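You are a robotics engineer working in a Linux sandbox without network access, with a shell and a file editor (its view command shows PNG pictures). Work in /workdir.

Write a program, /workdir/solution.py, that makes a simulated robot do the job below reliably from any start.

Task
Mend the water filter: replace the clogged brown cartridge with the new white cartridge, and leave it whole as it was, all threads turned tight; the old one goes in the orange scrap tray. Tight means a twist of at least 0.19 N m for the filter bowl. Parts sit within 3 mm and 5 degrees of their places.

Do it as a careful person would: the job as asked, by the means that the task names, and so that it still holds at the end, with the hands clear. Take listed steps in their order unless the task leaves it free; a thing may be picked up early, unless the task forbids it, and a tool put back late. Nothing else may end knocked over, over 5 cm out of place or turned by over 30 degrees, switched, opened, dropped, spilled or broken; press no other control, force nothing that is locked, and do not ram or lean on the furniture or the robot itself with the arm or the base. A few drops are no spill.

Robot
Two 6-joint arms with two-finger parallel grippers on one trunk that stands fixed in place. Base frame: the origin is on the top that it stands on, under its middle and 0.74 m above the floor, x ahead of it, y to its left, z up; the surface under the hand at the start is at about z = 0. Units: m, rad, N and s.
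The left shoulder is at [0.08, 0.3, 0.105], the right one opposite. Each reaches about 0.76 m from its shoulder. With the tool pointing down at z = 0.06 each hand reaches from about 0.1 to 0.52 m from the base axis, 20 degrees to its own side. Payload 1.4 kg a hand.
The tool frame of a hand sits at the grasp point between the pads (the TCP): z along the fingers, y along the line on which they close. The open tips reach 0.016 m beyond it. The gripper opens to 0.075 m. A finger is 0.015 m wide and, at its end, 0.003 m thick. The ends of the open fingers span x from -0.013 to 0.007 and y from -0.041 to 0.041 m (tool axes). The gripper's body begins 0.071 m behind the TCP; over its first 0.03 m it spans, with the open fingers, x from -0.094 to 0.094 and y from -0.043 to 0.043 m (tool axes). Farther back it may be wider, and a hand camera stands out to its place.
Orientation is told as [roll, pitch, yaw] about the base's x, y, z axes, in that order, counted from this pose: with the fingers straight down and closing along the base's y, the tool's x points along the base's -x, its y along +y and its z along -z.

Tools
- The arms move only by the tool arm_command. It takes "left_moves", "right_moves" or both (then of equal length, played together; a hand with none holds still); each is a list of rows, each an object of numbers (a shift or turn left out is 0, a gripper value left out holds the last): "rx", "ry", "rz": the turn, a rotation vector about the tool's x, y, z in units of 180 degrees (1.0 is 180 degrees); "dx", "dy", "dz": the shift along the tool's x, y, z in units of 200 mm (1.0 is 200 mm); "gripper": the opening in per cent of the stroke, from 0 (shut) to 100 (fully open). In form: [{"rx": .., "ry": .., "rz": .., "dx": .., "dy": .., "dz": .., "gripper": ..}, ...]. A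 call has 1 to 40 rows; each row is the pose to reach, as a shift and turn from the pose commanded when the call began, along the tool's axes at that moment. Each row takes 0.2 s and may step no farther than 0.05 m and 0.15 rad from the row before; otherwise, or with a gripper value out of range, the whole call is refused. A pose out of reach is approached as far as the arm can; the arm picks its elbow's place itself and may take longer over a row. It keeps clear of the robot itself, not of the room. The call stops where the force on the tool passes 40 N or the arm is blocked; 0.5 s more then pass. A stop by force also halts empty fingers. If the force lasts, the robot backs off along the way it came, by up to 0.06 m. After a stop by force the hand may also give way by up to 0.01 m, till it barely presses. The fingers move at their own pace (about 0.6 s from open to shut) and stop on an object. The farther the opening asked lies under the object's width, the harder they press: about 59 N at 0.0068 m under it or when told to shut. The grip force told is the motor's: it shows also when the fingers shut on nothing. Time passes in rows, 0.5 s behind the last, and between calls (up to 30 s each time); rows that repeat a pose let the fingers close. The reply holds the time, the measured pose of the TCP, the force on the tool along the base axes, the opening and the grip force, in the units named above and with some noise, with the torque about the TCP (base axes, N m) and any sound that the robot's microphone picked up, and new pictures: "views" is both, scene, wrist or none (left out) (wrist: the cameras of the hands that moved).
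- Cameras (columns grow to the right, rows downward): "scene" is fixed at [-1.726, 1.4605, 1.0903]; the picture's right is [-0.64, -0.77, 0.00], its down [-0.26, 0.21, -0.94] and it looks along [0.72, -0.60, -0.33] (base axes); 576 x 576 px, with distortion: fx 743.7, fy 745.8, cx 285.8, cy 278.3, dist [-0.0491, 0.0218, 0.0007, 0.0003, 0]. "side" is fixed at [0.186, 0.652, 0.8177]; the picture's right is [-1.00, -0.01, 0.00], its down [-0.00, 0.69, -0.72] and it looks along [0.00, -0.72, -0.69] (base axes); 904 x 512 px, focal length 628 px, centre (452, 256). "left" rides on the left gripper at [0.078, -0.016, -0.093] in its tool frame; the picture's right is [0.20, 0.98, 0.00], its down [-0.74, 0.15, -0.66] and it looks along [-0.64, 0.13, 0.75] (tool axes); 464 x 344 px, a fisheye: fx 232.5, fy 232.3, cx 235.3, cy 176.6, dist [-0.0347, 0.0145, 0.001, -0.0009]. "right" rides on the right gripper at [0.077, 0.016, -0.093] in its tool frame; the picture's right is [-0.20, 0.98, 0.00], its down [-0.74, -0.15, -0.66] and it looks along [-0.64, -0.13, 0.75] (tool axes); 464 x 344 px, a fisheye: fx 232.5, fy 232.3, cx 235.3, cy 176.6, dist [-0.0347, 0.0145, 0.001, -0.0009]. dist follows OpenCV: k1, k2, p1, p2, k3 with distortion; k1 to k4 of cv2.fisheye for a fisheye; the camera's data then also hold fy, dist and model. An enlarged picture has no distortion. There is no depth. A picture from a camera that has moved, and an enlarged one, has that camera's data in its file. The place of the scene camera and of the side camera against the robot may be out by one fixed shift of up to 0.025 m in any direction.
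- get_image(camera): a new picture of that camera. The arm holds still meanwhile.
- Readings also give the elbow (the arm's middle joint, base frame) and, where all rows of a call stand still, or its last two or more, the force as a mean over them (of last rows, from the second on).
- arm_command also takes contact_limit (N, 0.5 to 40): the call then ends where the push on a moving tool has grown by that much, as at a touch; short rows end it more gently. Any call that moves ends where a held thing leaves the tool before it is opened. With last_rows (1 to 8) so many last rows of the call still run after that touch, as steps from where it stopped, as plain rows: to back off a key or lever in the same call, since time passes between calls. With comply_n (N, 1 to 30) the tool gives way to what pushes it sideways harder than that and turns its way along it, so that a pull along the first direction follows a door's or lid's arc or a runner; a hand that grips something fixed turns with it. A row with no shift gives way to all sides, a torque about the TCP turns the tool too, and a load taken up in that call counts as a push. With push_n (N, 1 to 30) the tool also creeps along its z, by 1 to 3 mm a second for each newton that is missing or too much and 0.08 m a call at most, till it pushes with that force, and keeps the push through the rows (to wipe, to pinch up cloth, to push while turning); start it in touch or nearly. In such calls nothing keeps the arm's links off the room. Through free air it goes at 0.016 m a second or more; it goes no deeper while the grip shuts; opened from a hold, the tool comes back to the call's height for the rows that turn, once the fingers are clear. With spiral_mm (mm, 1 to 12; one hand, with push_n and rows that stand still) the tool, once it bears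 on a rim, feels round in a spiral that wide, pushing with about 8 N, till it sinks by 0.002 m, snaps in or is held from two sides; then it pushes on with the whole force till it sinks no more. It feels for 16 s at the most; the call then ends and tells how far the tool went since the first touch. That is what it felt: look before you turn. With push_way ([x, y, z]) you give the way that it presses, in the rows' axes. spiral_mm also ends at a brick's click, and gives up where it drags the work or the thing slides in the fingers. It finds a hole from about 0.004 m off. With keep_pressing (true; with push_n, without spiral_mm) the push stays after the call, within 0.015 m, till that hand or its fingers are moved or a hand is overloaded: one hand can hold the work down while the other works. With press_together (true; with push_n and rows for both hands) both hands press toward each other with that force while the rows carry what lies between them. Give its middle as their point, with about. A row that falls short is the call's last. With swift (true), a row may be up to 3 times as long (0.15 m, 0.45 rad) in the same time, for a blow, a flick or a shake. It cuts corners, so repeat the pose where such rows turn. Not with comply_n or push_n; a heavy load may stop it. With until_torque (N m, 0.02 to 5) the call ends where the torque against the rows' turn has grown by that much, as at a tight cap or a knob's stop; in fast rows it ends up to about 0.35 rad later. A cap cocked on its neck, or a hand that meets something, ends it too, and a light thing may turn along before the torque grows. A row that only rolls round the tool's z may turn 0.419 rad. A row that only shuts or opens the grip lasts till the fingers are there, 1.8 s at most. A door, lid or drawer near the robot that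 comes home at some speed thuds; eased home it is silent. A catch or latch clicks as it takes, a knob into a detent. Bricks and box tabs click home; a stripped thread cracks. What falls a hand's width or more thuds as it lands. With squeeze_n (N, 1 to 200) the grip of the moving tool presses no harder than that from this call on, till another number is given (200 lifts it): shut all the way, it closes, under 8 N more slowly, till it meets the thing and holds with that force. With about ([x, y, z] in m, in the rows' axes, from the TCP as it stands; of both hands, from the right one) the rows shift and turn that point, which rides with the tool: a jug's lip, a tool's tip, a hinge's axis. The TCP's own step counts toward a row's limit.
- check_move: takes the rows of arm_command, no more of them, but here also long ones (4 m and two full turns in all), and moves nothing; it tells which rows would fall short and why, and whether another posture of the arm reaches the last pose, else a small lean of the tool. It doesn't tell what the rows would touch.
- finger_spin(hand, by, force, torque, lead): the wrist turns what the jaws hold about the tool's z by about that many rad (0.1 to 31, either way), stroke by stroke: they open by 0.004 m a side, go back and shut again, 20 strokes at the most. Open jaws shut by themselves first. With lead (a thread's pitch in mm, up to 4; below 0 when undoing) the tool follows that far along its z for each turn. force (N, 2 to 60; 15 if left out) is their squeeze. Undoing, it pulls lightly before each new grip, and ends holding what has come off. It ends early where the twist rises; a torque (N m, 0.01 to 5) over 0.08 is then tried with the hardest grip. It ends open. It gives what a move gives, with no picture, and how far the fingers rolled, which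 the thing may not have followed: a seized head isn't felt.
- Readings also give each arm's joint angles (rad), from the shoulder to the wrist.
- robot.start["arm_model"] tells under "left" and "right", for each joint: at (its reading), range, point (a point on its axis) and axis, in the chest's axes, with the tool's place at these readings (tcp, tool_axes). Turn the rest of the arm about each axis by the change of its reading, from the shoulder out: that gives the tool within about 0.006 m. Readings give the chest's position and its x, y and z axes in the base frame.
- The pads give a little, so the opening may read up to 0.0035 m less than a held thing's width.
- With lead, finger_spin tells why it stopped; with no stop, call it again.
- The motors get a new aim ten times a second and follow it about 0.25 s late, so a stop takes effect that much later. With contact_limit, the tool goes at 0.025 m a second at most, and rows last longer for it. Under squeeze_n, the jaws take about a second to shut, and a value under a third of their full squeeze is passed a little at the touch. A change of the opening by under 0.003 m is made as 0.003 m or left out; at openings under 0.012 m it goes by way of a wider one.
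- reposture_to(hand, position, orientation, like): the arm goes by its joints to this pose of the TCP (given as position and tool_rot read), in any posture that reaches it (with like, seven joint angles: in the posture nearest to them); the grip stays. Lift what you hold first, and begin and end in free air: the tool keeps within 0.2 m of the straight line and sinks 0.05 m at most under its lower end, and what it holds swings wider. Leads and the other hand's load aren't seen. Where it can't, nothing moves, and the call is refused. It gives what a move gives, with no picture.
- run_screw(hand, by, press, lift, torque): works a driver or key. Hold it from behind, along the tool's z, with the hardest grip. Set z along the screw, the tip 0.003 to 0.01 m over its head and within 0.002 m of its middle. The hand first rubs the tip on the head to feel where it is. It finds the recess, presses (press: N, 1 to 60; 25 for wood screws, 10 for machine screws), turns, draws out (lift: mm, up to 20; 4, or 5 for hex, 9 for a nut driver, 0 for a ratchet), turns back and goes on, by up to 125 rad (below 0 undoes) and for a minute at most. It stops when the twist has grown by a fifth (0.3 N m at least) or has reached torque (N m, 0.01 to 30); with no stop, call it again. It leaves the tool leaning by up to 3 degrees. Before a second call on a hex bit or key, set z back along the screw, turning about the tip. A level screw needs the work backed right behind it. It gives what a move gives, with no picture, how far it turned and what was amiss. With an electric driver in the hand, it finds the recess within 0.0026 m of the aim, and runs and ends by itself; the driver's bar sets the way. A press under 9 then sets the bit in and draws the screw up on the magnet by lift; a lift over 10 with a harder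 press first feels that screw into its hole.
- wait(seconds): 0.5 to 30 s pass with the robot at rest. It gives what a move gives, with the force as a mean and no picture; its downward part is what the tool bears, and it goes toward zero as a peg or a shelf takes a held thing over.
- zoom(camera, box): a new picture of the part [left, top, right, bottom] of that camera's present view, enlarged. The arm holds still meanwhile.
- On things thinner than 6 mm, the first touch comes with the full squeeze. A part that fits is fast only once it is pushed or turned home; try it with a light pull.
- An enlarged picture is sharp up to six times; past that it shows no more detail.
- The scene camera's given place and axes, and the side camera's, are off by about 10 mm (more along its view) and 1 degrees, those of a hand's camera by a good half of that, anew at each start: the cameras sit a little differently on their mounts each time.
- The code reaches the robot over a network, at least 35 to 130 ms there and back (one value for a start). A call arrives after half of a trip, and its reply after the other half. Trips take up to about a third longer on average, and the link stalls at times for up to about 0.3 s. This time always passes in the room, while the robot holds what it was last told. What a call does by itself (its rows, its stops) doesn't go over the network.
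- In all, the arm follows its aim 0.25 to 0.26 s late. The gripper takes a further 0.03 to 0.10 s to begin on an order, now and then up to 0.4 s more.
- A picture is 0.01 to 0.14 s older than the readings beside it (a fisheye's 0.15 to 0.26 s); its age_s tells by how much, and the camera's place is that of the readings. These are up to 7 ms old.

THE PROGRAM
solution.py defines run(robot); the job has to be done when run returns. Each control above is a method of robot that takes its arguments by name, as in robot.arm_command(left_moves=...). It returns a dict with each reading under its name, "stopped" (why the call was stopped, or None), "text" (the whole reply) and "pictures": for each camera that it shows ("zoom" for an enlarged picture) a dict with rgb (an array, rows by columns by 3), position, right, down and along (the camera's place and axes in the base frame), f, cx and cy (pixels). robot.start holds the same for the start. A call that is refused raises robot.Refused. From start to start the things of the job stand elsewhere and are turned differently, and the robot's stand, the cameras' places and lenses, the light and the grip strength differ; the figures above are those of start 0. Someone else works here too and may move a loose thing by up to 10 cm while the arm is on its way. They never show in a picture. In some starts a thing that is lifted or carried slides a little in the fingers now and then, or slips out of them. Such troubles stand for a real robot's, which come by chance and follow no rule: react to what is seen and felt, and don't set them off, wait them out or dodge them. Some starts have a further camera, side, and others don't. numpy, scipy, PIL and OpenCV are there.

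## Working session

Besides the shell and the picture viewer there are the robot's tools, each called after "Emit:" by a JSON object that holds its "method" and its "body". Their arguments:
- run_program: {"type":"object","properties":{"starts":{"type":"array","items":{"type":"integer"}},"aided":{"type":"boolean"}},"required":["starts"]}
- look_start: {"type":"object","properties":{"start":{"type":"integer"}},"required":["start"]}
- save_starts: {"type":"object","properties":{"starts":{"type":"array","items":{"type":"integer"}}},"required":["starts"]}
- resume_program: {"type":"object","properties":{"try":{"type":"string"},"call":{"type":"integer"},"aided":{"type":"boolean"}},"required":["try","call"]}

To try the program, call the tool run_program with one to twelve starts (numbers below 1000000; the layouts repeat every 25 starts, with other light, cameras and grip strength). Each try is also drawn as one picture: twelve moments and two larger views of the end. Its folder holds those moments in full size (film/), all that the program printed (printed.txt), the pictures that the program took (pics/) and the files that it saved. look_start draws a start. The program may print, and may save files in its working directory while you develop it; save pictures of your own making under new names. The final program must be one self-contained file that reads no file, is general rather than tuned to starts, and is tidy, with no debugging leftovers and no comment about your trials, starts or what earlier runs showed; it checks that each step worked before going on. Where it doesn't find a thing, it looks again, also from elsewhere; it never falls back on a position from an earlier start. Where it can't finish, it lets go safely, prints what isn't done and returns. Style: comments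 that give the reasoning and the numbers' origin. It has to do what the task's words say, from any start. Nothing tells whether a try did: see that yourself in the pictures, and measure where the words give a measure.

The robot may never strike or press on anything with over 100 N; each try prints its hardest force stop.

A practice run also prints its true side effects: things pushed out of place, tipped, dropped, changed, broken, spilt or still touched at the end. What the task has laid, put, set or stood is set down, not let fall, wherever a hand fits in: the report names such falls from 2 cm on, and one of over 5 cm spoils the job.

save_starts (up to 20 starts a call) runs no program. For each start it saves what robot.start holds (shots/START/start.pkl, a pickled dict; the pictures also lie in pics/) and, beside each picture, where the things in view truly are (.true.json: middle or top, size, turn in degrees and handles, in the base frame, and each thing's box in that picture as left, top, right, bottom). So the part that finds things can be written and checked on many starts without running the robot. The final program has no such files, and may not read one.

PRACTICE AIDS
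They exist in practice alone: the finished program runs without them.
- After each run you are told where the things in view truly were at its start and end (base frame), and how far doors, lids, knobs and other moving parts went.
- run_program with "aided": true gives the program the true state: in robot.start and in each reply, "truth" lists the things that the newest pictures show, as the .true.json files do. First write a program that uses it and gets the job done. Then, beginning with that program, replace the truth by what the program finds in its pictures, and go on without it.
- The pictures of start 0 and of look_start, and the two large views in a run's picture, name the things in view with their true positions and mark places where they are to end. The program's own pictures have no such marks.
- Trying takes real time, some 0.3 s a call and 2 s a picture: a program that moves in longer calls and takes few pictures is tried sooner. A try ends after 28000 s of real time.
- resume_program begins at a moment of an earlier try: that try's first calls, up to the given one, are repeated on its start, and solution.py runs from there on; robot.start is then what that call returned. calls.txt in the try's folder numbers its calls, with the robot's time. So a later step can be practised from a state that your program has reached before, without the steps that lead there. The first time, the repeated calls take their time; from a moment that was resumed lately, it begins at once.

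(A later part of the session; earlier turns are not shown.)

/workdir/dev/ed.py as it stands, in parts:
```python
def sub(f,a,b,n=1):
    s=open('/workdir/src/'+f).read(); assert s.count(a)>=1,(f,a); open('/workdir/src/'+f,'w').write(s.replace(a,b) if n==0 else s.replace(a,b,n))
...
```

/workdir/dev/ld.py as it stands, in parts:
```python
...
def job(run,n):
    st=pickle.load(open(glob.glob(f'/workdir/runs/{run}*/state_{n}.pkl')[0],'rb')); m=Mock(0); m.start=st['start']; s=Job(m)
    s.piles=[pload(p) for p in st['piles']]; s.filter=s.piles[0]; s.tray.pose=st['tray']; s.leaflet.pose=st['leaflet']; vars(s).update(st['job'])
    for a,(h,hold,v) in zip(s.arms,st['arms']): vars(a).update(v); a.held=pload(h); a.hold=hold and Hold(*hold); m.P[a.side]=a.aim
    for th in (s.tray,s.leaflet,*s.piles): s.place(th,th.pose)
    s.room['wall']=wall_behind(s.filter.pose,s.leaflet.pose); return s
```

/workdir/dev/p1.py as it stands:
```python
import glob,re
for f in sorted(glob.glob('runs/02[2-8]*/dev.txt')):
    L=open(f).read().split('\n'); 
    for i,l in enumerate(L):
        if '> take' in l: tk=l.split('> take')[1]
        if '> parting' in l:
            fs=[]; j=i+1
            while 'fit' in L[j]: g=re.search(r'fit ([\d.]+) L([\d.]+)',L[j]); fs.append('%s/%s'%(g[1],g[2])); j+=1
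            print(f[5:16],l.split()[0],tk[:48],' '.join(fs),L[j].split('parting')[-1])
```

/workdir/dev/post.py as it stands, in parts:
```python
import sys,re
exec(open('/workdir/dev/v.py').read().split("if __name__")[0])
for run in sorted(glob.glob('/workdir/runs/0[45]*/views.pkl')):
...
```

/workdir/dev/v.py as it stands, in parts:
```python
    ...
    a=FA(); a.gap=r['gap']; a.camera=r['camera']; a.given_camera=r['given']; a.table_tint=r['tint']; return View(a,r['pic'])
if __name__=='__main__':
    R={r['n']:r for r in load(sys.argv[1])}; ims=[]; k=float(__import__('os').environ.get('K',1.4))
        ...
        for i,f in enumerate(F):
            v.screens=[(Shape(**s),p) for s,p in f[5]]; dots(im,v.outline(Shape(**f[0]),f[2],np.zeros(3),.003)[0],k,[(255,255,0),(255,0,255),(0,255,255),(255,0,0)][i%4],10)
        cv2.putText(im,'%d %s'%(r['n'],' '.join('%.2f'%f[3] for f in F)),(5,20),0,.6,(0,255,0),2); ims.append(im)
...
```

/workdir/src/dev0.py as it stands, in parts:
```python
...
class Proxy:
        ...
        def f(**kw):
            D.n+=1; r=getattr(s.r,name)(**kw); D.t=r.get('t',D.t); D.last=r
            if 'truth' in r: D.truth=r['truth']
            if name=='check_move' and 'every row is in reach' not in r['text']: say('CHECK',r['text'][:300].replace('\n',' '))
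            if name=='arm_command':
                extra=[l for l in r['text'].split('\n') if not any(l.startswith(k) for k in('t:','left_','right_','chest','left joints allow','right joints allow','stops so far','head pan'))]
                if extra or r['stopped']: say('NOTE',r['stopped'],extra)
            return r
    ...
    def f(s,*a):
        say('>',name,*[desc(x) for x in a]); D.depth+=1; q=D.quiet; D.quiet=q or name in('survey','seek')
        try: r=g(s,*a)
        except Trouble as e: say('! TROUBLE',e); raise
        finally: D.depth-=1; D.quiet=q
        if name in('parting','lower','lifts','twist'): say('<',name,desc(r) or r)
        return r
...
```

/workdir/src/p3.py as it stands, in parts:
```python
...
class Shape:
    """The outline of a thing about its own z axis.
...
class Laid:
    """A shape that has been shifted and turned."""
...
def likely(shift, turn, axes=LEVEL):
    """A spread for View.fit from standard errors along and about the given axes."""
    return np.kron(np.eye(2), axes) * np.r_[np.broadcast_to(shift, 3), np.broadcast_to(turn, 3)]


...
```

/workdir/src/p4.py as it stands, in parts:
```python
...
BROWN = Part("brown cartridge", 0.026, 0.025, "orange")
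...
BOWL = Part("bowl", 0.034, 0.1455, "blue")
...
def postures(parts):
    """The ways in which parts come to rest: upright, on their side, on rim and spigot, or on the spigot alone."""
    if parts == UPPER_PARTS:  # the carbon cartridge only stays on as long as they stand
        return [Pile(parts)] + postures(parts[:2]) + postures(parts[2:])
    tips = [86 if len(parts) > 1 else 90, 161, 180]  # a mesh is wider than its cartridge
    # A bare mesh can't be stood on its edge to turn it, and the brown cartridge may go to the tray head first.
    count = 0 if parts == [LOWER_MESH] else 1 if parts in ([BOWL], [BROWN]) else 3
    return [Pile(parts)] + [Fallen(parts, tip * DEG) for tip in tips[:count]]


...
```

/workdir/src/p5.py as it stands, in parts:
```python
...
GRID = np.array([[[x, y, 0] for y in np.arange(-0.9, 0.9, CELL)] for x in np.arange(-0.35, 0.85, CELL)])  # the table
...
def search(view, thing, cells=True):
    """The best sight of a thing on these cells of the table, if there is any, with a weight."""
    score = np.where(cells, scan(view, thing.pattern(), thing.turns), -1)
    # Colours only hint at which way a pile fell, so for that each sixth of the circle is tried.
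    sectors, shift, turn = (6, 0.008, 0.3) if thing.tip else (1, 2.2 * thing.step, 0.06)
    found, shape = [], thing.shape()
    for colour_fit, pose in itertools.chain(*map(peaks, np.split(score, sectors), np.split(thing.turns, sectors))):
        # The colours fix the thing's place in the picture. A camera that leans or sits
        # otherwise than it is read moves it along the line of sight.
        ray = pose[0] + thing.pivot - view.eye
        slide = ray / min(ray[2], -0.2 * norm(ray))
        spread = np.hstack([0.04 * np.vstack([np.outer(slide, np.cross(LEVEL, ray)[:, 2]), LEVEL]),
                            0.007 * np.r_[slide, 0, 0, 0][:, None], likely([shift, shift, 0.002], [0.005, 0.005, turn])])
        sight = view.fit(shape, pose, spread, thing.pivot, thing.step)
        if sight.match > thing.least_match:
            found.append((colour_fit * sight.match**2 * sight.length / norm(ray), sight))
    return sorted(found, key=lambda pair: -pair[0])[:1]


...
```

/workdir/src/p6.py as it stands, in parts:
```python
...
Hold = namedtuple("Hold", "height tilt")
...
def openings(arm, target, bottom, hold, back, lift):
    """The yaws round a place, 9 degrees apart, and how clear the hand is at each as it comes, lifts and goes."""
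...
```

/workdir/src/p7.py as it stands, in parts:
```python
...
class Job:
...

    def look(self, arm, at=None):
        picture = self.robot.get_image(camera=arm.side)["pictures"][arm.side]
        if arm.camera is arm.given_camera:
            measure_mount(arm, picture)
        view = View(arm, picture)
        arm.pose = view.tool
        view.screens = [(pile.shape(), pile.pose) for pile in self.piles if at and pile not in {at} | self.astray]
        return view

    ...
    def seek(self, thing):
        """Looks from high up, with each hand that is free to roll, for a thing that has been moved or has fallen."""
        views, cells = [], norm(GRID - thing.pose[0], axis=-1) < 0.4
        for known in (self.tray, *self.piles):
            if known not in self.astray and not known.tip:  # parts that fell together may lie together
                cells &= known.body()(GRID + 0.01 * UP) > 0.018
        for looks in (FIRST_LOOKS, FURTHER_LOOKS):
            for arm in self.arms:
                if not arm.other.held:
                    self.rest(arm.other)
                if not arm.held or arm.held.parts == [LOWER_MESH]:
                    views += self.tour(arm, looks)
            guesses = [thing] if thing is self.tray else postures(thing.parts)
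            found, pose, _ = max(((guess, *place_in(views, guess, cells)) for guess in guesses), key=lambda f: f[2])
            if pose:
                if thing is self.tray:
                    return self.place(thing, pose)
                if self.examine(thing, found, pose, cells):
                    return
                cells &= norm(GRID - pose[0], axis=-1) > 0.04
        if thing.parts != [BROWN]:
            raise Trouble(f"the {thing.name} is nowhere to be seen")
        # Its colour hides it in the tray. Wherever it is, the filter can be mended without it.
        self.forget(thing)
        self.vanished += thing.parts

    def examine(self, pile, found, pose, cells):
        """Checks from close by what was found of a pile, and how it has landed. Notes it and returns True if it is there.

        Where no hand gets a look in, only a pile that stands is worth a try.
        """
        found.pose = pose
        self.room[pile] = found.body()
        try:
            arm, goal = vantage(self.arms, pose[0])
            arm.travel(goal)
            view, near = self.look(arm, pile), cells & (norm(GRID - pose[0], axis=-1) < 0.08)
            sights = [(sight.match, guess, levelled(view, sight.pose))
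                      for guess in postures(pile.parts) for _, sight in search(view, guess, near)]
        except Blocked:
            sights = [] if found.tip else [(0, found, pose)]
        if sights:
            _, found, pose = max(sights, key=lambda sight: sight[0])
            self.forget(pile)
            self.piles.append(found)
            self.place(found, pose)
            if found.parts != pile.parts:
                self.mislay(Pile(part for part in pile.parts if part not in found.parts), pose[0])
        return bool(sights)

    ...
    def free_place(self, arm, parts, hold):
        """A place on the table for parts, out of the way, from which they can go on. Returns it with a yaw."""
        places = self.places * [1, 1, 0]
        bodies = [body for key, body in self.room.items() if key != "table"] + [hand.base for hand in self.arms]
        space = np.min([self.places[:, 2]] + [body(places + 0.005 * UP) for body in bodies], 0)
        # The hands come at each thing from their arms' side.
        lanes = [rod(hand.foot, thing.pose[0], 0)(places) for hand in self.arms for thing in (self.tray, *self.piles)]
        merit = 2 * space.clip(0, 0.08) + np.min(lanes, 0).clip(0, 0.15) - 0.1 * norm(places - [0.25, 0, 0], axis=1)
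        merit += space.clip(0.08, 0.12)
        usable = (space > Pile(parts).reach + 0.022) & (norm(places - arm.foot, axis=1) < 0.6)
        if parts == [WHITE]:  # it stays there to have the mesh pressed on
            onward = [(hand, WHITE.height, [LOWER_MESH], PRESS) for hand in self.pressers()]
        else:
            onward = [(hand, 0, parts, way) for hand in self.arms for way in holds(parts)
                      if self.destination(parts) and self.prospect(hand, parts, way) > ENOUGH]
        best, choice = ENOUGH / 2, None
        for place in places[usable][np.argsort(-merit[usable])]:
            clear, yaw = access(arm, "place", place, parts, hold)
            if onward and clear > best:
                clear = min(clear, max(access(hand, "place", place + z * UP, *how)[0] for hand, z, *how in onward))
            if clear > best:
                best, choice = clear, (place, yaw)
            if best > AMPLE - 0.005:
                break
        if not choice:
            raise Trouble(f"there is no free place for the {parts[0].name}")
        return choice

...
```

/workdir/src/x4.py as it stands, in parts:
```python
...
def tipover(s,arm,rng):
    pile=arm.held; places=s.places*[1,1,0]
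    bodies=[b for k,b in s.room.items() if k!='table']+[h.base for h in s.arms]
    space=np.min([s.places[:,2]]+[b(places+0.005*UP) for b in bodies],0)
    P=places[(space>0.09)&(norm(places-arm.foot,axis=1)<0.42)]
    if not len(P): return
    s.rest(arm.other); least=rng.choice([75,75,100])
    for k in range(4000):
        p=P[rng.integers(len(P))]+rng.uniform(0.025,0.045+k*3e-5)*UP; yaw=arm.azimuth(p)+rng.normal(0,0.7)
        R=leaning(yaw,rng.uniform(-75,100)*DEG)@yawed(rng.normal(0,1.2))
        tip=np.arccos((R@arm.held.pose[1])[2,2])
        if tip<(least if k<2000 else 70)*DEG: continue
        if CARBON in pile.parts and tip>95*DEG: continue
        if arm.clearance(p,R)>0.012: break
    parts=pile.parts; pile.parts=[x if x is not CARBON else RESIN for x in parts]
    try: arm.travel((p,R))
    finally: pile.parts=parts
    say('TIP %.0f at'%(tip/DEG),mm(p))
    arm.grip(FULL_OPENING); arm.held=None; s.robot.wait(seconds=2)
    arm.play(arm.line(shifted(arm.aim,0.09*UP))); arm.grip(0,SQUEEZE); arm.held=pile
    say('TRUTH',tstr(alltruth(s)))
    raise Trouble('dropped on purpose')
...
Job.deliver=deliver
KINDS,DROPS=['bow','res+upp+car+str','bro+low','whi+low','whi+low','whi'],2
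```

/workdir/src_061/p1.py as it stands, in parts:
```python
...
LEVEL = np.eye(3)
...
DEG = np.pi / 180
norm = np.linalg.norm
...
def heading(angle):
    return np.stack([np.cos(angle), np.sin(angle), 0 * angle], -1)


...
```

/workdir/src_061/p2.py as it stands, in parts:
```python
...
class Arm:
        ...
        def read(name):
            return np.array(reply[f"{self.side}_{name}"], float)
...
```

```bash
cd /workdir; cat > /tmp/e1.py <<'E'
exec(open('dev/ed.py').read())
sub('p4.py','''    """The ways in which parts come to rest: upright, on their side, on rim and spigot, or on the spigot alone."""''','''    """The ways in which parts come to rest: upright, on their side or on their head."""''')
sub('p4.py','''    tips = [86 if len(parts) > 1 else 90, 161, 180]  # a mesh is wider than its cartridge
''','''    # A mesh is wider than its cartridge, and a pair is too top-heavy to stand on its spigot without its rim.
    tips = (86, 161) if len(parts) > 1 else (90, 180)
''')
sub('p4.py','''in ([BOWL], [BROWN]) else 3''','''in ([BOWL], [BROWN]) else 2''')
sub('p7.py','''    def look(self, arm, at=None):
''','''    def brink(self, X):
        """How far points lie within the table's open edges, with 0.02 to 0.04 to spare: a floor can look like wood.

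        The table is 1.4 long, with the filter halfway along it, and 0.7 deep.
        """
        return 0.66 - np.maximum(abs((X - self.filter.pose[0]) @ self.filter.pose[1][:, 0]), self.room["wall"](X))

    def look(self, arm, at=None):
''')
sub('p7.py','''views, cells = [], norm(GRID - thing.pose[0], axis=-1) < 0.4
''','''views, cells = [], (norm(GRID - thing.pose[0], axis=-1) < 0.4) & (self.brink(GRID) > -0.02)
''')
sub('p7.py','''np.min([self.places[:, 2]] + [body''','''np.min([self.places[:, 2], self.brink(places)] + [body''')
sub('p7.py','''"""Checks from close by what was found of a pile, and how it has landed. Notes it and returns True if it is there.''','''"""Checks from close by what was found of a pile, and how it landed. If it is there, notes it and returns True.''')
sub('p5.py','''        spread = np.hstack([0.04 * np.vstack([np.outer(slide, np.cross(LEVEL, ray)[:, 2]), LEVEL]),
                            0.007 * np.r_[slide, 0, 0, 0][:, None], likely([shift, shift, 0.002], [0.005, 0.005, turn])])
''','''        spread = np.hstack([0.04 * np.vstack([np.outer(slide, np.cross(LEVEL, ray)[:, 2]), LEVEL]),
                            0.007 * np.r_[slide, 0, 0, 0][:, None],
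                            likely([shift, shift, 0.002], [0.005, 0.005, turn])])
''')
E
python3 /tmp/e1.py; awk 'length>120{print FILENAME": "$0}' src/p?.py
python3 - <<'E'
s=open('/workdir/dev/v.py').read()
s=s.replace("if __name__","def unflat(d):\n    d=dict(d); lie=d.pop('lie',None); return Laid(Shape(**d),lie) if lie else Shape(**d)\nif __name__").replace("(Shape(**s),p)","(unflat(s),p)").replace("Shape(**f[0])","unflat(f[0])")
open('/workdir/dev/v.py','w').write(s)
s=open('/workdir/src/x4.py').read()
s=s.replace("KINDS,DROPS=['bow','res+upp+car+str','bro+low','whi+low','whi+low','whi'],2","KINDS,DROPS=['res+upp+car+str','bro+low','whi+low'],2")
s=s.replace("space=np.min([s.places[:,2]]+","space=np.min([s.places[:,2],s.brink(places)]+")
open('/workdir/src/x4.py','w').write(s)
E
./d.sh x4.py
```

```text
(no output)
```

Emit:
{"method": "run_program", "body": {"starts": [409,410,411,412,413,414], "aided": true}}

```text
start 409: the program ran to its end; ended at 632 s after 458 calls; force stops 0; side effects: none; picture: runs/067_start409/film.png
truly, at the start (base frame, m): white cartridge middle [0.044, 0.143, 0.016], turned 126.0 degrees; mesh screen middle [0.165, 0.23, 0.076], turned -90.0 degrees; resin cartridge middle [0.165, 0.229, 0.093], turned -91.0 degrees; mesh screen middle [0.166, 0.229, 0.111], turned -91.0 degrees; carbon cartridge middle [0.166, 0.228, 0.128], turned -94.0 degrees; top strainer middle [0.166, 0.229, 0.146], turned -93.0 degrees; filter bowl middle [0.165, 0.23, 0.107], turned -87.0 degrees; clogged brown cartridge middle [0.165, 0.23, 0.058], turned -90.0 degrees; filter leaflet middle [0.415, 0.351, 0.133], turned -89.0 degrees; orange scrap tray middle [0.174, -0.022, 0.014], turned 20.0 degrees
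truly, at the end (base frame, m): white cartridge middle [0.044, 0.143, 0.016], turned 126.0 degrees; mesh screen middle [0.166, 0.229, 0.076], turned -91.0 degrees; resin cartridge middle [0.612, -0.209, 0.026], turned 17.0 degrees; mesh screen middle [0.617, -0.226, 0.027], turned 17.0 degrees; carbon cartridge middle [0.527, -0.272, 0.026], turned -176.0 degrees; top strainer middle [0.528, -0.29, 0.027], turned -176.0 degrees; filter bowl middle [0.413, -0.034, 0.073], turned -135.0 degrees; clogged brown cartridge middle [0.166, 0.229, 0.058], turned -90.0 degrees; filter leaflet middle [0.415, 0.351, 0.133], turned -89.0 degrees
Trying again: dropped on purpose.
Trying again: neither hand gets at the fallen carbon cartridge.
Trying again: neither hand gets at the fallen carbon cartridge.
Not done, since neither hand gets at the fallen carbon cartridge: the filter lacks the white cartridge, resin cartridge, upper mesh, carbon cartridge, strainer, bowl; the brown cartridge isn't in the tray.

start 410: the program ran to its end; ended at 1014 s after 664 calls; force stops 0; side effects: wf resin on the floor; wf screen1 on the floor; wf carbon on the floor; wf strainer on the floor; picture: runs/067_start410/film.png
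truly, at the start (base frame, m): white cartridge middle [0.133, -0.06, 0.016], turned 57.0 degrees; mesh screen middle [0.165, 0.13, 0.076], turned -90.0 degrees; resin cartridge middle [0.165, 0.13, 0.093], turned -90.0 degrees; mesh screen middle [0.165, 0.13, 0.111], turned -90.0 degrees; carbon cartridge middle [0.165, 0.13, 0.128], turned -90.0 degrees; top strainer middle [0.165, 0.13, 0.146], turned -90.0 degrees; filter bowl middle [0.165, 0.13, 0.107], turned -90.0 degrees; clogged brown cartridge middle [0.165, 0.13, 0.058], turned -90.0 degrees; orange scrap tray top [0.203, -0.193, 0.004], turned -99.0 degrees; orange scrap tray middle [0.203, -0.193, 0.014], turned -99.0 degrees; filter leaflet middle [0.419, 0.067, 0.133], turned -85.0 degrees
truly, at the end (base frame, m): white cartridge middle [0.133, -0.06, 0.016], turned 57.0 degrees; mesh screen middle [0.165, 0.13, 0.076], turned -90.0 degrees; resin cartridge middle [0.621, -0.609, -0.714], turned 3.0 degrees; mesh screen middle [0.621, -0.591, -0.713], turned 3.0 degrees; carbon cartridge middle [-0.136, -0.697, -0.713], turned 166.0 degrees; top strainer middle [-0.141, -0.715, -0.712], turned 166.0 degrees; filter bowl middle [0.38, -0.314, 0.073], turned -153.0 degrees; clogged brown cartridge middle [0.165, 0.13, 0.058], turned -90.0 degrees; orange scrap tray top [0.203, -0.193, 0.004], turned -99.0 degrees; orange scrap tray middle [0.203, -0.193, 0.014], turned -99.0 degrees
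Trying again: dropped on purpose.
Trying again: the resin cartridge is nowhere to be seen.
Trying again: the resin cartridge is nowhere to be seen.
Not done, since the resin cartridge is nowhere to be seen: the filter lacks the white cartridge, resin cartridge, upper mesh, carbon cartridge, strainer, bowl; the brown cartridge isn't in the tray.

start 411: the program ran to its end; ended at 570 s after 342 calls; force stops 0; side effects: none; picture: runs/067_start411/film.png
truly, at the start (base frame, m): white cartridge middle [0.014, 0.116, 0.016], turned -162.0 degrees; mesh screen middle [0.165, 0.13, 0.076], turned -90.0 degrees; resin cartridge middle [0.165, 0.13, 0.093], turned -90.0 degrees; mesh screen middle [0.165, 0.13, 0.111], turned -90.0 degrees; carbon cartridge middle [0.165, 0.13, 0.128], turned -90.0 degrees; top strainer middle [0.165, 0.13, 0.146], turned -90.0 degrees; filter bowl middle [0.165, 0.13, 0.107], turned -90.0 degrees; clogged brown cartridge middle [0.165, 0.13, 0.058], turned -90.0 degrees; orange scrap tray top [0.191, -0.094, 0.004], turned -58.0 degrees; filter leaflet middle [0.469, 0.071, 0.133], turned -79.0 degrees; orange scrap tray middle [0.191, -0.094, 0.014], turned -58.0 degrees
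truly, at the end (base frame, m): white cartridge middle [0.014, 0.116, 0.016], turned -162.0 degrees; mesh screen middle [0.166, 0.13, 0.076], turned -90.0 degrees; resin cartridge middle [0.602, -0.385, 0.026], turned 178.0 degrees; mesh screen middle [0.601, -0.402, 0.027], turned 178.0 degrees; carbon cartridge middle [0.6, -0.429, 0.027], turned -166.0 degrees; top strainer middle [0.602, -0.447, 0.028], turned -166.0 degrees; filter bowl middle [0.323, -0.256, 0.073], turned -65.0 degrees; clogged brown cartridge middle [0.166, 0.13, 0.058], turned -90.0 degrees; orange scrap tray top [0.191, -0.094, 0.004], turned -58.0 degrees
Trying again: dropped on purpose.
Trying again: neither hand gets at the fallen carbon cartridge.
Trying again: neither hand gets at the fallen carbon cartridge.
Not done, since neither hand gets at the fallen carbon cartridge: the filter lacks the white cartridge, resin cartridge, upper mesh, carbon cartridge, strainer, bowl; the brown cartridge isn't in the tray.

start 412: the program ran to its end; ended at 622 s after 441 calls; force stops 0; side effects: wf carbon is still touched; wf strainer is still touched; picture: runs/067_start412/film.png
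truly, at the start (base frame, m): white cartridge middle [0.097, -0.019, 0.016], turned 41.0 degrees; mesh screen middle [0.165, 0.13, 0.076], turned -90.0 degrees; resin cartridge middle [0.165, 0.13, 0.093], turned -90.0 degrees; mesh screen middle [0.165, 0.13, 0.111], turned -90.0 degrees; carbon cartridge middle [0.165, 0.13, 0.128], turned -90.0 degrees; top strainer middle [0.165, 0.13, 0.146], turned -90.0 degrees; filter bowl middle [0.165, 0.13, 0.107], turned -90.0 degrees; clogged brown cartridge middle [0.165, 0.13, 0.058], turned -90.0 degrees; orange scrap tray top [0.289, -0.13, 0.004], turned -75.0 degrees; filter leaflet middle [0.511, 0.112, 0.133], turned -90.0 degrees; orange scrap tray middle [0.289, -0.13, 0.014], turned -75.0 degrees
truly, at the end (base frame, m): white cartridge middle [0.097, -0.019, 0.016], turned 41.0 degrees; mesh screen middle [0.165, 0.131, 0.076], turned -90.0 degrees; resin cartridge middle [0.238, -0.34, 0.027], turned -175.0 degrees; mesh screen middle [0.241, -0.357, 0.027], turned -175.0 degrees; carbon cartridge middle [0.434, -0.452, 0.068], turned 131.0 degrees; top strainer middle [0.421, -0.465, 0.07], turned 131.0 degrees; filter bowl middle [0.383, -0.31, 0.073], turned -94.0 degrees; clogged brown cartridge middle [0.165, 0.131, 0.058], turned -90.0 degrees; orange scrap tray top [0.289, -0.13, 0.004], turned -75.0 degrees; orange scrap tray middle [0.289, -0.13, 0.014], turned -75.0 degrees
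Trying again: dropped on purpose.
Trying again: there is no free place for the carbon cartridge.
Trying again: there is no free place for the carbon cartridge.
Trying again: there is no free place for the carbon cartridge.
Not done, since there is no free place for the carbon cartridge: the filter lacks the white cartridge, resin cartridge, upper mesh, carbon cartridge, strainer, bowl; the brown cartridge isn't in the tray.
The right hand isn't clear yet: there is no free place for the carbon cartridge.
The right hand isn't clear yet: there is no free place for the carbon cartridge.
The right hand isn't clear yet: there is no free place for the carbon cartridge.

start 413: the program ran to its end; ended at 747 s after 514 calls; force stops 0; side effects: none; picture: runs/067_start413/film.png
truly, at the start (base frame, m): white cartridge middle [0.016, -0.158, 0.016], turned 136.0 degrees; mesh screen middle [0.165, 0.03, 0.076], turned -90.0 degrees; resin cartridge middle [0.165, 0.03, 0.093], turned -90.0 degrees; mesh screen middle [0.165, 0.03, 0.111], turned -90.0 degrees; carbon cartridge middle [0.165, 0.03, 0.128], turned -90.0 degrees; top strainer middle [0.165, 0.03, 0.146], turned -90.0 degrees; filter bowl middle [0.165, 0.03, 0.107], turned -90.0 degrees; clogged brown cartridge middle [0.165, 0.03, 0.058], turned -90.0 degrees; orange scrap tray top [0.197, -0.236, 0.004], turned -114.0 degrees; orange scrap tray middle [0.197, -0.236, 0.014], turned -114.0 degrees; filter leaflet middle [0.449, -0.014, 0.133], turned -96.0 degrees
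truly, at the end (base frame, m): white cartridge middle [0.016, -0.158, 0.016], turned 136.0 degrees; mesh screen middle [0.165, 0.03, 0.076], turned -89.0 degrees; resin cartridge middle [0.443, 0.219, 0.026], turned -67.0 degrees; mesh screen middle [0.427, 0.211, 0.027], turned -67.0 degrees; carbon cartridge middle [0.33, 0.392, 0.027], turned 112.0 degrees; top strainer middle [0.312, 0.39, 0.028], turned 112.0 degrees; filter bowl middle [0.291, 0.333, 0.073], turned 45.0 degrees; clogged brown cartridge middle [0.165, 0.03, 0.058], turned -89.0 degrees; orange scrap tray top [0.197, -0.236, 0.004], turned -114.0 degrees; orange scrap tray middle [0.197, -0.236, 0.014], turned -114.0 degrees
Trying again: dropped on purpose.
Trying again: neither hand gets at the fallen carbon cartridge.
Trying again: neither hand gets at the fallen carbon cartridge.
Not done, since neither hand gets at the fallen carbon cartridge: the filter lacks the white cartridge, resin cartridge, upper mesh, carbon cartridge, strainer, bowl; the brown cartridge isn't in the tray.

start 414: the program ran to its end; ended at 633 s after 471 calls; force stops 0; side effects: none; picture: runs/067_start414/film.png
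truly, at the start (base frame, m): white cartridge middle [0.233, -0.359, 0.016], turned 84.0 degrees; mesh screen middle [0.165, -0.17, 0.076], turned -90.0 degrees; resin cartridge middle [0.165, -0.17, 0.093], turned -90.0 degrees; mesh screen middle [0.165, -0.17, 0.111], turned -90.0 degrees; carbon cartridge middle [0.165, -0.17, 0.128], turned -90.0 degrees; top strainer middle [0.165, -0.17, 0.146], turned -90.0 degrees; filter bowl middle [0.165, -0.17, 0.107], turned -90.0 degrees; clogged brown cartridge middle [0.165, -0.17, 0.058], turned -90.0 degrees; filter leaflet middle [0.42, -0.194, 0.133], turned -78.0 degrees; orange scrap tray middle [0.083, -0.521, 0.014], turned -91.0 degrees
truly, at the end (base frame, m): white cartridge middle [0.233, -0.359, 0.016], turned 84.0 degrees; mesh screen middle [0.165, -0.17, 0.076], turned -89.0 degrees; resin cartridge middle [0.356, 0.14, 0.026], turned -102.0 degrees; mesh screen middle [0.339, 0.144, 0.027], turned -102.0 degrees; carbon cartridge middle [0.298, 0.193, 0.026], turned -120.0 degrees; top strainer middle [0.282, 0.201, 0.027], turned -120.0 degrees; filter bowl middle [0.273, 0.135, 0.073], turned -87.0 degrees; clogged brown cartridge middle [0.165, -0.17, 0.058], turned -89.0 degrees; filter leaflet middle [0.42, -0.194, 0.133], turned -78.0 degrees; orange scrap tray middle [0.083, -0.521, 0.014], turned -91.0 degrees
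Trying again: dropped on purpose.
Trying again: neither hand gets at the fallen carbon cartridge.
Trying again: neither hand gets at the fallen carbon cartridge.
Not done, since neither hand gets at the fallen carbon cartridge: the filter lacks the white cartridge, resin cartridge, upper mesh, carbon cartridge, strainer, bowl; the brown cartridge isn't in the tray.
```

```bash
cd /workdir; for s in 409 411 412 413 414; do echo == $s; grep -E "TIP|TRUTH|TROUBLE|> (tumble|examine|set_aside|seek)|STEP|thud" runs/067_start$s/dev.txt | awk '/TIP/{f=1} f' | cut -c1-250 | head -14; ls runs/067_start$s/*.pkl | xargs -n1 basename | tr '\n' ' '; echo; done; cat dev/ld.py
```

```text
== 409
 361  453.4  TIP 78 at [378.0 -228.0 52.4]
 368  462.2  TRUTH tray(174 -22 14 t0) whit(44 143 16 t0) resi(612 -209 26 t88) carb(527 -272 26 t87) mesh(617 -226 27 t88) top (528 -290 27 t87) brow(166 229 58 t0) bowl(413 -34 73 t0 y-135) mesh(166 229 76 t0)
 371  465.6  > seek resin cartridge
 413  531.9   > examine resin cartridge carbon cartridge tip86  
 416  562.8  > seek resin cartridge
 458  632.0   > examine resin cartridge resin cartridge  
 458  632.0  STEP ['bas+bro+low', 'whi', 'bow', 'car+str', 'res+upp'] [None, None]
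 458  632.0  > tumble carbon cartridge tip86
 458  632.0   ! TROUBLE neither hand gets at the fallen carbon cartridge
 458  632.0  STEP ['bas+bro+low', 'whi', 'bow', 'car+str', 'res+upp'] [None, None]
 458  632.0  > tumble carbon cartridge tip86
 458  632.0   ! TROUBLE neither hand gets at the fallen carbon cartridge
 458  632.0  STEP ['bas+bro+low', 'whi', 'bow', 'car+str', 'res+upp'] [None, None]
 458  632.0  > tumble carbon cartridge tip86
state_272.pkl state_313.pkl state_331.pkl state_359.pkl state_41.pkl state_458.pkl views.pkl 
== 411
 240  364.3  TIP 79 at [462.0 -396.0 90.7]
 247  373.1  TRUTH tray(191 -94 14 t0) whit(14 116 16 t0) resi(602 -385 26 t87) mesh(601 -402 27 t87) carb(600 -429 27 t85) top (602 -447 28 t85) brow(166 130 58 t0) bowl(323 -256 73 t0 y-65) mesh(166 130 76 t0)
 250  376.5  > seek resin cartridge
 292  443.1   > examine resin cartridge resin cartridge tip86  
 295  472.7  > seek carbon cartridge
 337  543.5   > examine carbon cartridge carbon cartridge tip86  
 340  561.3  STEP ['bas+bro+low', 'whi', 'bow', 'res+upp', 'car+str'] [None, None]
 340  561.3  > tumble carbon cartridge tip86
 340  561.3   ! TROUBLE neither hand gets at the fallen carbon cartridge
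 340  561.3  STEP ['bas+bro+low', 'whi', 'bow', 'res+upp', 'car+str'] [None, None]
 340  561.3  > tumble carbon cartridge tip86
 340  561.3   ! TROUBLE neither hand gets at the fallen carbon cartridge
 340  561.3  STEP ['bas+bro+low', 'whi', 'bow', 'res+upp', 'car+str'] [None, None]
 340  561.3  > tumble carbon cartridge tip86
state_154.pkl state_183.pkl state_210.pkl state_238.pkl state_340.pkl state_41.pkl views.pkl 
== 412
 270  373.0  TIP 77 at [238.0 -340.0 62.1]
 277  381.2  TRUTH tray(289 -130 14 t0) whit(97 -19 16 t0) carb(247 -390 26 t88) resi(238 -340 27 t86) mesh(241 -357 27 t86) top (250 -408 27 t88) brow(165 131 58 t0) bowl(383 -310 73 t0 y-94) mesh(165 131 76 t0)
 280  384.2  > seek resin cartridge
 322  449.4   > examine resin cartridge carbon cartridge tip86  
 325  479.0  > seek resin cartridge
 367  548.1   > examine resin cartridge resin cartridge tip86  
 370  560.5  STEP ['bas+bro+low', 'whi', 'bow', 'car+str', 'res+upp'] [None, None]
 370  560.5  > tumble carbon cartridge tip86
 392  580.6  STEP ['bas+bro+low', 'whi', 'bow', 'res+upp'] [None, 'car+str']
 392  580.6  > set_aside right
 419  603.8  STEP ['bas+bro+low', 'whi', 'bow', 'res+upp', 'car+str'] [None, None]
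 419  603.8  > tumble carbon cartridge tip86
 441  621.8  STEP ['bas+bro+low', 'whi', 'bow', 'res+upp'] [None, 'car+str']
 441  621.8  > set_aside right
state_194.pkl state_223.pkl state_251.pkl state_267.pkl state_370.pkl state_392.pkl state_41.pkl state_419.pkl state_441.pkl views.pkl 
== 413
 367  476.7  TIP 79 at [406.0 472.0 76.8]
 374  485.1  TRUTH tray(197 -236 14 t0) whit(16 -158 16 t0) resi(443 219 26 t87) mesh(427 211 27 t88) carb(330 392 27 t86) top (312 390 28 t86) brow(165 30 58 t0) bowl(291 333 73 t0 y45) mesh(165 30 76 t0)
 377  488.1  > seek resin cartridge
 417  548.1   > examine resin cartridge carbon cartridge tip86  
 420  576.2  > seek resin cartridge
 460  638.7   > examine resin cartridge resin cartridge tip86  
 509  712.8   > examine resin cartridge resin cartridge tip86  
 512  740.6  STEP ['bas+bro+low', 'whi', 'bow', 'car+str', 'res+upp'] [None, None]
 512  740.6  > tumble carbon cartridge tip161
 512  740.6   ! TROUBLE neither hand gets at the fallen carbon cartridge
 512  740.6  STEP ['bas+bro+low', 'whi', 'bow', 'car+str', 'res+upp'] [None, None]
 512  740.6  > tumble carbon cartridge tip161
 512  740.6   ! TROUBLE neither hand gets at the fallen carbon cartridge
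 512  740.6  STEP ['bas+bro+low', 'whi', 'bow', 'car+str', 'res+upp'] [None, None]
state_287.pkl state_320.pkl state_343.pkl state_365.pkl state_512.pkl state_87.pkl views.pkl 
== 414
 373  450.6  TIP 76 at [462.0 332.0 80.5]
 380  459.3  TRUTH tray(83 -521 14 t0) whit(233 -359 16 t0) resi(356 140 26 t87) carb(298 193 26 t88) mesh(339 144 27 t87) top (282 201 27 t89) brow(165 -170 58 t0) bowl(273 135 73 t0 y-87) mesh(165 -170 76 t0)
 383  462.5  > seek resin cartridge
 423  524.4   > examine resin cartridge carbon cartridge tip86  
 426  549.3  > seek resin cartridge
 466  612.5   > examine resin cartridge resin cartridge tip161  
 469  626.2  STEP ['bas+bro+low', 'whi', 'bow', 'car+str', 'res+upp'] [None, None]
 469  626.2  > tumble carbon cartridge tip86
 469  626.2   ! TROUBLE neither hand gets at the fallen carbon cartridge
 469  626.2  STEP ['bas+bro+low', 'whi', 'bow', 'car+str', 'res+upp'] [None, None]
 469  626.2  > tumble carbon cartridge tip86
 469  626.2   ! TROUBLE neither hand gets at the fallen carbon cartridge
 469  626.2  STEP ['bas+bro+low', 'whi', 'bow', 'car+str', 'res+upp'] [None, None]
 469  626.2  > tumble carbon cartridge tip86
state_289.pkl state_326.pkl state_349.pkl state_371.pkl state_41.pkl state_469.pkl views.pkl 
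# load a saved state into a mock job
exec(open('/workdir/dev/off.py').read()); use('p1','p2','p3','p4','p5','p6','p7_8') if 0 else None
use('p1','p2','p3','p4','p5','p6'); exec(compile(open('/workdir/src/p7.py').read()+open('/workdir/src/p8.py').read(),'p78','exec'))
PARTS={p.name:p for p in CLOGGED+[WHITE]}
def pload(d):
    if not d: return None
    p=Pile([]); vars(p).update(d); p.parts=[PARTS[n] for n in d['parts']]; return p
def job(run,n):
    st=pickle.load(open(glob.glob(f'/workdir/runs/{run}*/state_{n}.pkl')[0],'rb')); m=Mock(0); m.start=st['start']; s=Job(m)
    s.piles=[pload(p) for p in st['piles']]; s.filter=s.piles[0]; s.tray.pose=st['tray']; s.leaflet.pose=st['leaflet']; vars(s).update(st['job'])
    for a,(h,hold,v) in zip(s.arms,st['arms']): vars(a).update(v); a.held=pload(h); a.hold=hold and Hold(*hold); m.P[a.side]=a.aim
    for th in (s.tray,s.leaflet,*s.piles): s.place(th,th.pose)
    s.room['wall']=wall_behind(s.filter.pose,s.leaflet.pose); return s
```

```bash
cd /workdir; sed -i "s/p=Pile(\[\]); vars(p).update(d)/p=Fallen([WHITE],1) if d.get('tip') else Pile([]); vars(p).update(d)/" dev/ld.py; cat > dev/q61.py <<'E'
exec(open('/workdir/dev/ld.py').read())
s=job('067_start412',441); a=s.arms[1]; print(a.hold.height,a.hold.tilt/DEG)
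for k in list(s.room):
    if k not in('table','mast','mast foot'): del s.room[k]
for h in (0.018,0.027):
  print('height',h)
  for tilt in range(-48,57,8):
    row=[]
    for r in np.arange(0.16,0.56,0.05):
        yaws,clear=openings(a,'place',a.foot+r*heading(-0.3),Hold(h,tilt*DEG),0.06,0.045); ok=clear>0.005
        t=np.round((yaws+0.3)/DEG).astype(int)
        row.append('%3d/%2d'%(clear.max()*1000,ok.sum()))
    print('%4d'%tilt,*row)
E
python3 dev/q61.py; cat src/p1.py | sed -n 20,170p
```

```text
0.017750000000000002 54.00000000000001
height 0.018
 -48   4/ 0   4/ 0   4/ 0   4/ 0   3/ 0   3/ 0   3/ 0   3/ 0
 -40  21/11  21/12  21/12  21/10  21/10  21/ 8  20/ 4  20/ 4
 -32  27/15  31/16  31/14  31/12  31/10  31/ 8  31/ 6  25/ 4
 -24  30/26  31/22  31/16  31/14  31/12  31/ 8  31/ 6  21/ 2
 -16  31/27  32/29  32/28  31/18  31/12  31/ 8  27/ 6  11/ 2
  -8  33/29  33/29  33/29  32/27  31/18  31/10  17/ 6  -5/ 0
   0  34/27  34/27  34/27  34/27  32/27  26/22   6/ 2 -39/ 0
   8  33/20  34/25  34/25  34/25  34/25  34/25   8/13 -25/ 0
  16  33/18  34/23  34/23  34/23  34/25  34/23  32/17  -1/ 0
  24  24/15  34/18  34/23  34/23  34/23  34/21  34/19  24/11
  32  19/ 8  34/15  34/21  34/21  34/21  34/19  34/19  34/15
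  40   6/ 3  34/11  34/18  34/19  34/19  34/19  34/17  34/15
  48  -5/ 0  13/ 8  14/15  14/17  14/19  14/19  14/17  14/17
  56 -25/ 0  -6/ 0  -5/ 0  -5/ 0  -5/ 0  -5/ 0  -5/ 0  -5/ 0
height 0.027
 -48  12/ 6  12/ 9  12/10  12/ 8  12/ 8  12/ 8  12/ 4  12/ 4
 -40  22/ 9  29/12  30/10  30/10  29/ 8  29/ 8  29/ 4  28/ 4
 -32  24/13  31/14  31/12  31/12  31/10  31/ 8  31/ 4  25/ 4
 -24  25/22  31/18  31/16  31/14  31/12  31/ 8  29/ 4  18/ 2
 -16  26/27  31/29  31/22  31/16  31/12  31/ 8  21/ 4   8/ 2
  -8  28/29  32/29  32/29  32/27  31/16  30/10  13/ 4 -13/ 0
   0  34/27  34/27  34/27  34/27  31/27  21/16   2/ 0 -41/ 0
   8  33/20  34/25  34/25  34/25  34/25  34/25   5/ 7 -28/ 0
  16  33/18  34/23  34/23  34/23  34/25  34/21  29/17  -4/ 0
  24  27/15  34/19  34/23  34/23  34/23  34/21  34/17  21/11
  32  18/11  34/15  34/21  34/21  34/21  34/19  34/17  34/15
  40   7/ 4  34/12  34/18  34/19  34/19  34/19  34/17  34/15
  48  -4/ 0  22/ 8  23/15  23/17  23/19  23/19  23/17  23/15
  56 -25/ 0   2/ 0   3/ 0   3/ 0   3/ 0   3/ 0   3/ 0   3/ 0
from scipy.sparse.csgraph import dijkstra
from scipy.spatial import ConvexHull
from scipy.spatial.distance import cdist
from scipy.spatial.transform import Rotation


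class Trouble(Exception):
    """A step did not work out."""


class Blocked(Trouble):
    """An arm finds no clear way to where it should go."""


# ---------------------------------------------------------------- geometry

UP = np.array([0.0, 0.0, 1.0])
LEVEL = np.eye(3)
DOWN = np.diag([-1.0, 1.0, -1.0])  # the tool's axes with the fingers straight down
DEG = np.pi / 180
norm = np.linalg.norm


def rot(vector):
    vector = np.asarray(vector, float)
    return Rotation.from_rotvec(vector.reshape(-1, 3)).as_matrix().reshape(vector.shape + (3,))


def rotvec(R):
    return Rotation.from_matrix(R).as_rotvec()


def yawed(angle):
    return rot(np.multiply.outer(angle, UP))


def heading(angle):
    return np.stack([np.cos(angle), np.sin(angle), 0 * angle], -1)


def bearing(vector):
    return np.arctan2(vector[..., 1], vector[..., 0])


def leaning(yaw, tilt):
    """The tool with its fingers tilted from straight down toward the heading yaw."""
    return yawed(yaw) @ rot(np.multiply.outer(tilt, [0, -1, 0])) @ DOWN


def swing(a, b):
    """The shortest rotation vector that turns the unit vector a into b."""
    axis = np.cross(a, b)
    return axis * np.arctan2(norm(axis), a @ b) / (norm(axis) + 1e-12)


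def compose(a, b):
    """Pose b, given in the axes of pose a (or of many poses a), in the outer axes."""
    return a[0] + a[1] @ b[0], a[1] @ b[1]


def inverse(a):
    return -a[1].T @ a[0], a[1].T


def shifted(pose, by):
    return pose[0] + by, pose[1]


def backed(pose, distance):
    """The tool drawn back along its fingers."""
    return pose[0] - distance * pose[1][..., 2], pose[1]


def raised(pose, height):
    """A thing moved along its own axis."""
    return backed(pose, -height)


def mated(slot, seat, R):
    """The tool's pose, near the orientation R, that puts slot (in tool axes) on seat, axis to axis."""
    R = rot(swing(R @ slot[1][:, 2], seat[1][:, 2])) @ R
    return seat[0] - R @ slot[0], R


def arc(pose, axis, angle, step):
    """Poses that swing about the z of the pose axis."""
    turns = rot(np.outer(np.linspace(0, angle, int(abs(angle) / step) + 2), axis[1][:, 2]))
    return list(zip(axis[0] + turns @ (pose[0] - axis[0]), turns @ pose[1]))


def bent(poses, by):
    """The same path, shifted little by little until it ends that much aside."""
    return [shifted(pose, by * share) for pose, share in zip(poses, np.linspace(0, 1, len(poses)))]


def circle(radius, z, n=12):
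    return radius * heading(np.arange(n) * 2 * np.pi / n) + z * UP


def between(a, b, n):
    """n poses in even steps from a to b, without a itself."""
    turn = rotvec(b[1] @ a[1].T)
    return [(a[0] + (b[0] - a[0]) * k / n, rot(turn * k / n) @ a[1]) for k in range(1, n + 1)]


# -------------------------------------------------------------- kinematics
# Lengths and joint ranges are those of robot.start["arm_model"].

UPPER_ARM, FOREARM, ELBOW_KINK = 0.264, 0.2522, 0.2403
SHOULDER_OUT, SHOULDER_UP, WRIST_LINK = 0.02, 0.105, 0.074
WRIST = np.array([-0.044, 0.0, -0.167])  # where the last two axes cross, in tool axes
JOINT_LOW = np.array([-2.58, -1.53, 0.04, -1.53, -1.53, -2.05])
JOINT_HIGH = np.array([2.58, 2.05, 3.05, 1.53, 1.53, 2.05])


def solve_arm(foot, p, R):
    """Joint angles for tool poses, how far they are inside their ranges, and the arm's corners."""
    wrist = p + R @ WRIST
    azimuth = bearing(wrist - foot)
    out, across = heading(azimuth), heading(azimuth + np.pi / 2)
    x, z = R[..., 0], R[..., 2]
    pitch = np.arctan2((z * out).sum(-1), z[..., 2]) % (2 * np.pi)
    side = np.arcsin(np.clip((z * across).sum(-1), -1, 1))
    link = np.sin(pitch)[..., None] * out + np.cos(pitch)[..., None] * UP
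    back = np.cross(across, link)
    roll = np.arctan2((np.cross(back, x) * z).sum(-1), (back * x).sum(-1))
    shoulder, knuckle = foot + SHOULDER_OUT * out + SHOULDER_UP * UP, wrist - WRIST_LINK * link
    span = knuckle - shoulder
    length = norm(span, axis=-1)
    bend = np.arccos(np.clip((length**2 - UPPER_ARM**2 - FOREARM**2) / (2 * UPPER_ARM * FOREARM), -1, 1))
    lift = np.arctan2((span * out).sum(-1), span[..., 2]) - np.arctan2(
        FOREARM * np.sin(bend), UPPER_ARM + FOREARM * np.cos(bend))
    q = np.stack([azimuth, lift, bend + ELBOW_KINK, pitch - lift - bend - ELBOW_KINK, side, roll], -1)
    # A stretched elbow or a wrist over the foot's axis needs wide swings for small steps.
    room = np.minimum.reduce([np.minimum(q - JOINT_LOW, JOINT_HIGH - q).min(-1), 5 * (0.515 - length),
                              10 * (((wrist - foot) * out).sum(-1) - 0.05)])
    elbow = shoulder + UPPER_ARM * (np.sin(lift)[..., None] * out + np.cos(lift)[..., None] * UP)
    return q, room, (shoulder, elbow, knuckle, wrist, back)


def tool_at(foot, q):
    """The tool's poses at these joint angles."""
    azimuth, lift, bend, wrist_pitch, side, roll = np.moveaxis(q, -1, 0)[..., None]
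    out, across = heading(azimuth[..., 0]), heading(azimuth[..., 0] + np.pi / 2)
    upper, fore, link = (np.sin(angle) * out + np.cos(angle) * UP
                         for angle in (lift, lift + bend - ELBOW_KINK, lift + bend + wrist_pitch))
    wrist = foot + SHOULDER_OUT * out + SHOULDER_UP * UP + UPPER_ARM * upper + FOREARM * fore + WRIST_LINK * link
    z, back = np.cos(side) * link + np.sin(side) * across, np.cross(across, link)
    x = np.cos(roll) * back + np.sin(roll) * np.cross(z, back)
    R = np.stack([x, np.cross(z, x), z], -1)
    return wrist - R @ WRIST, R
```

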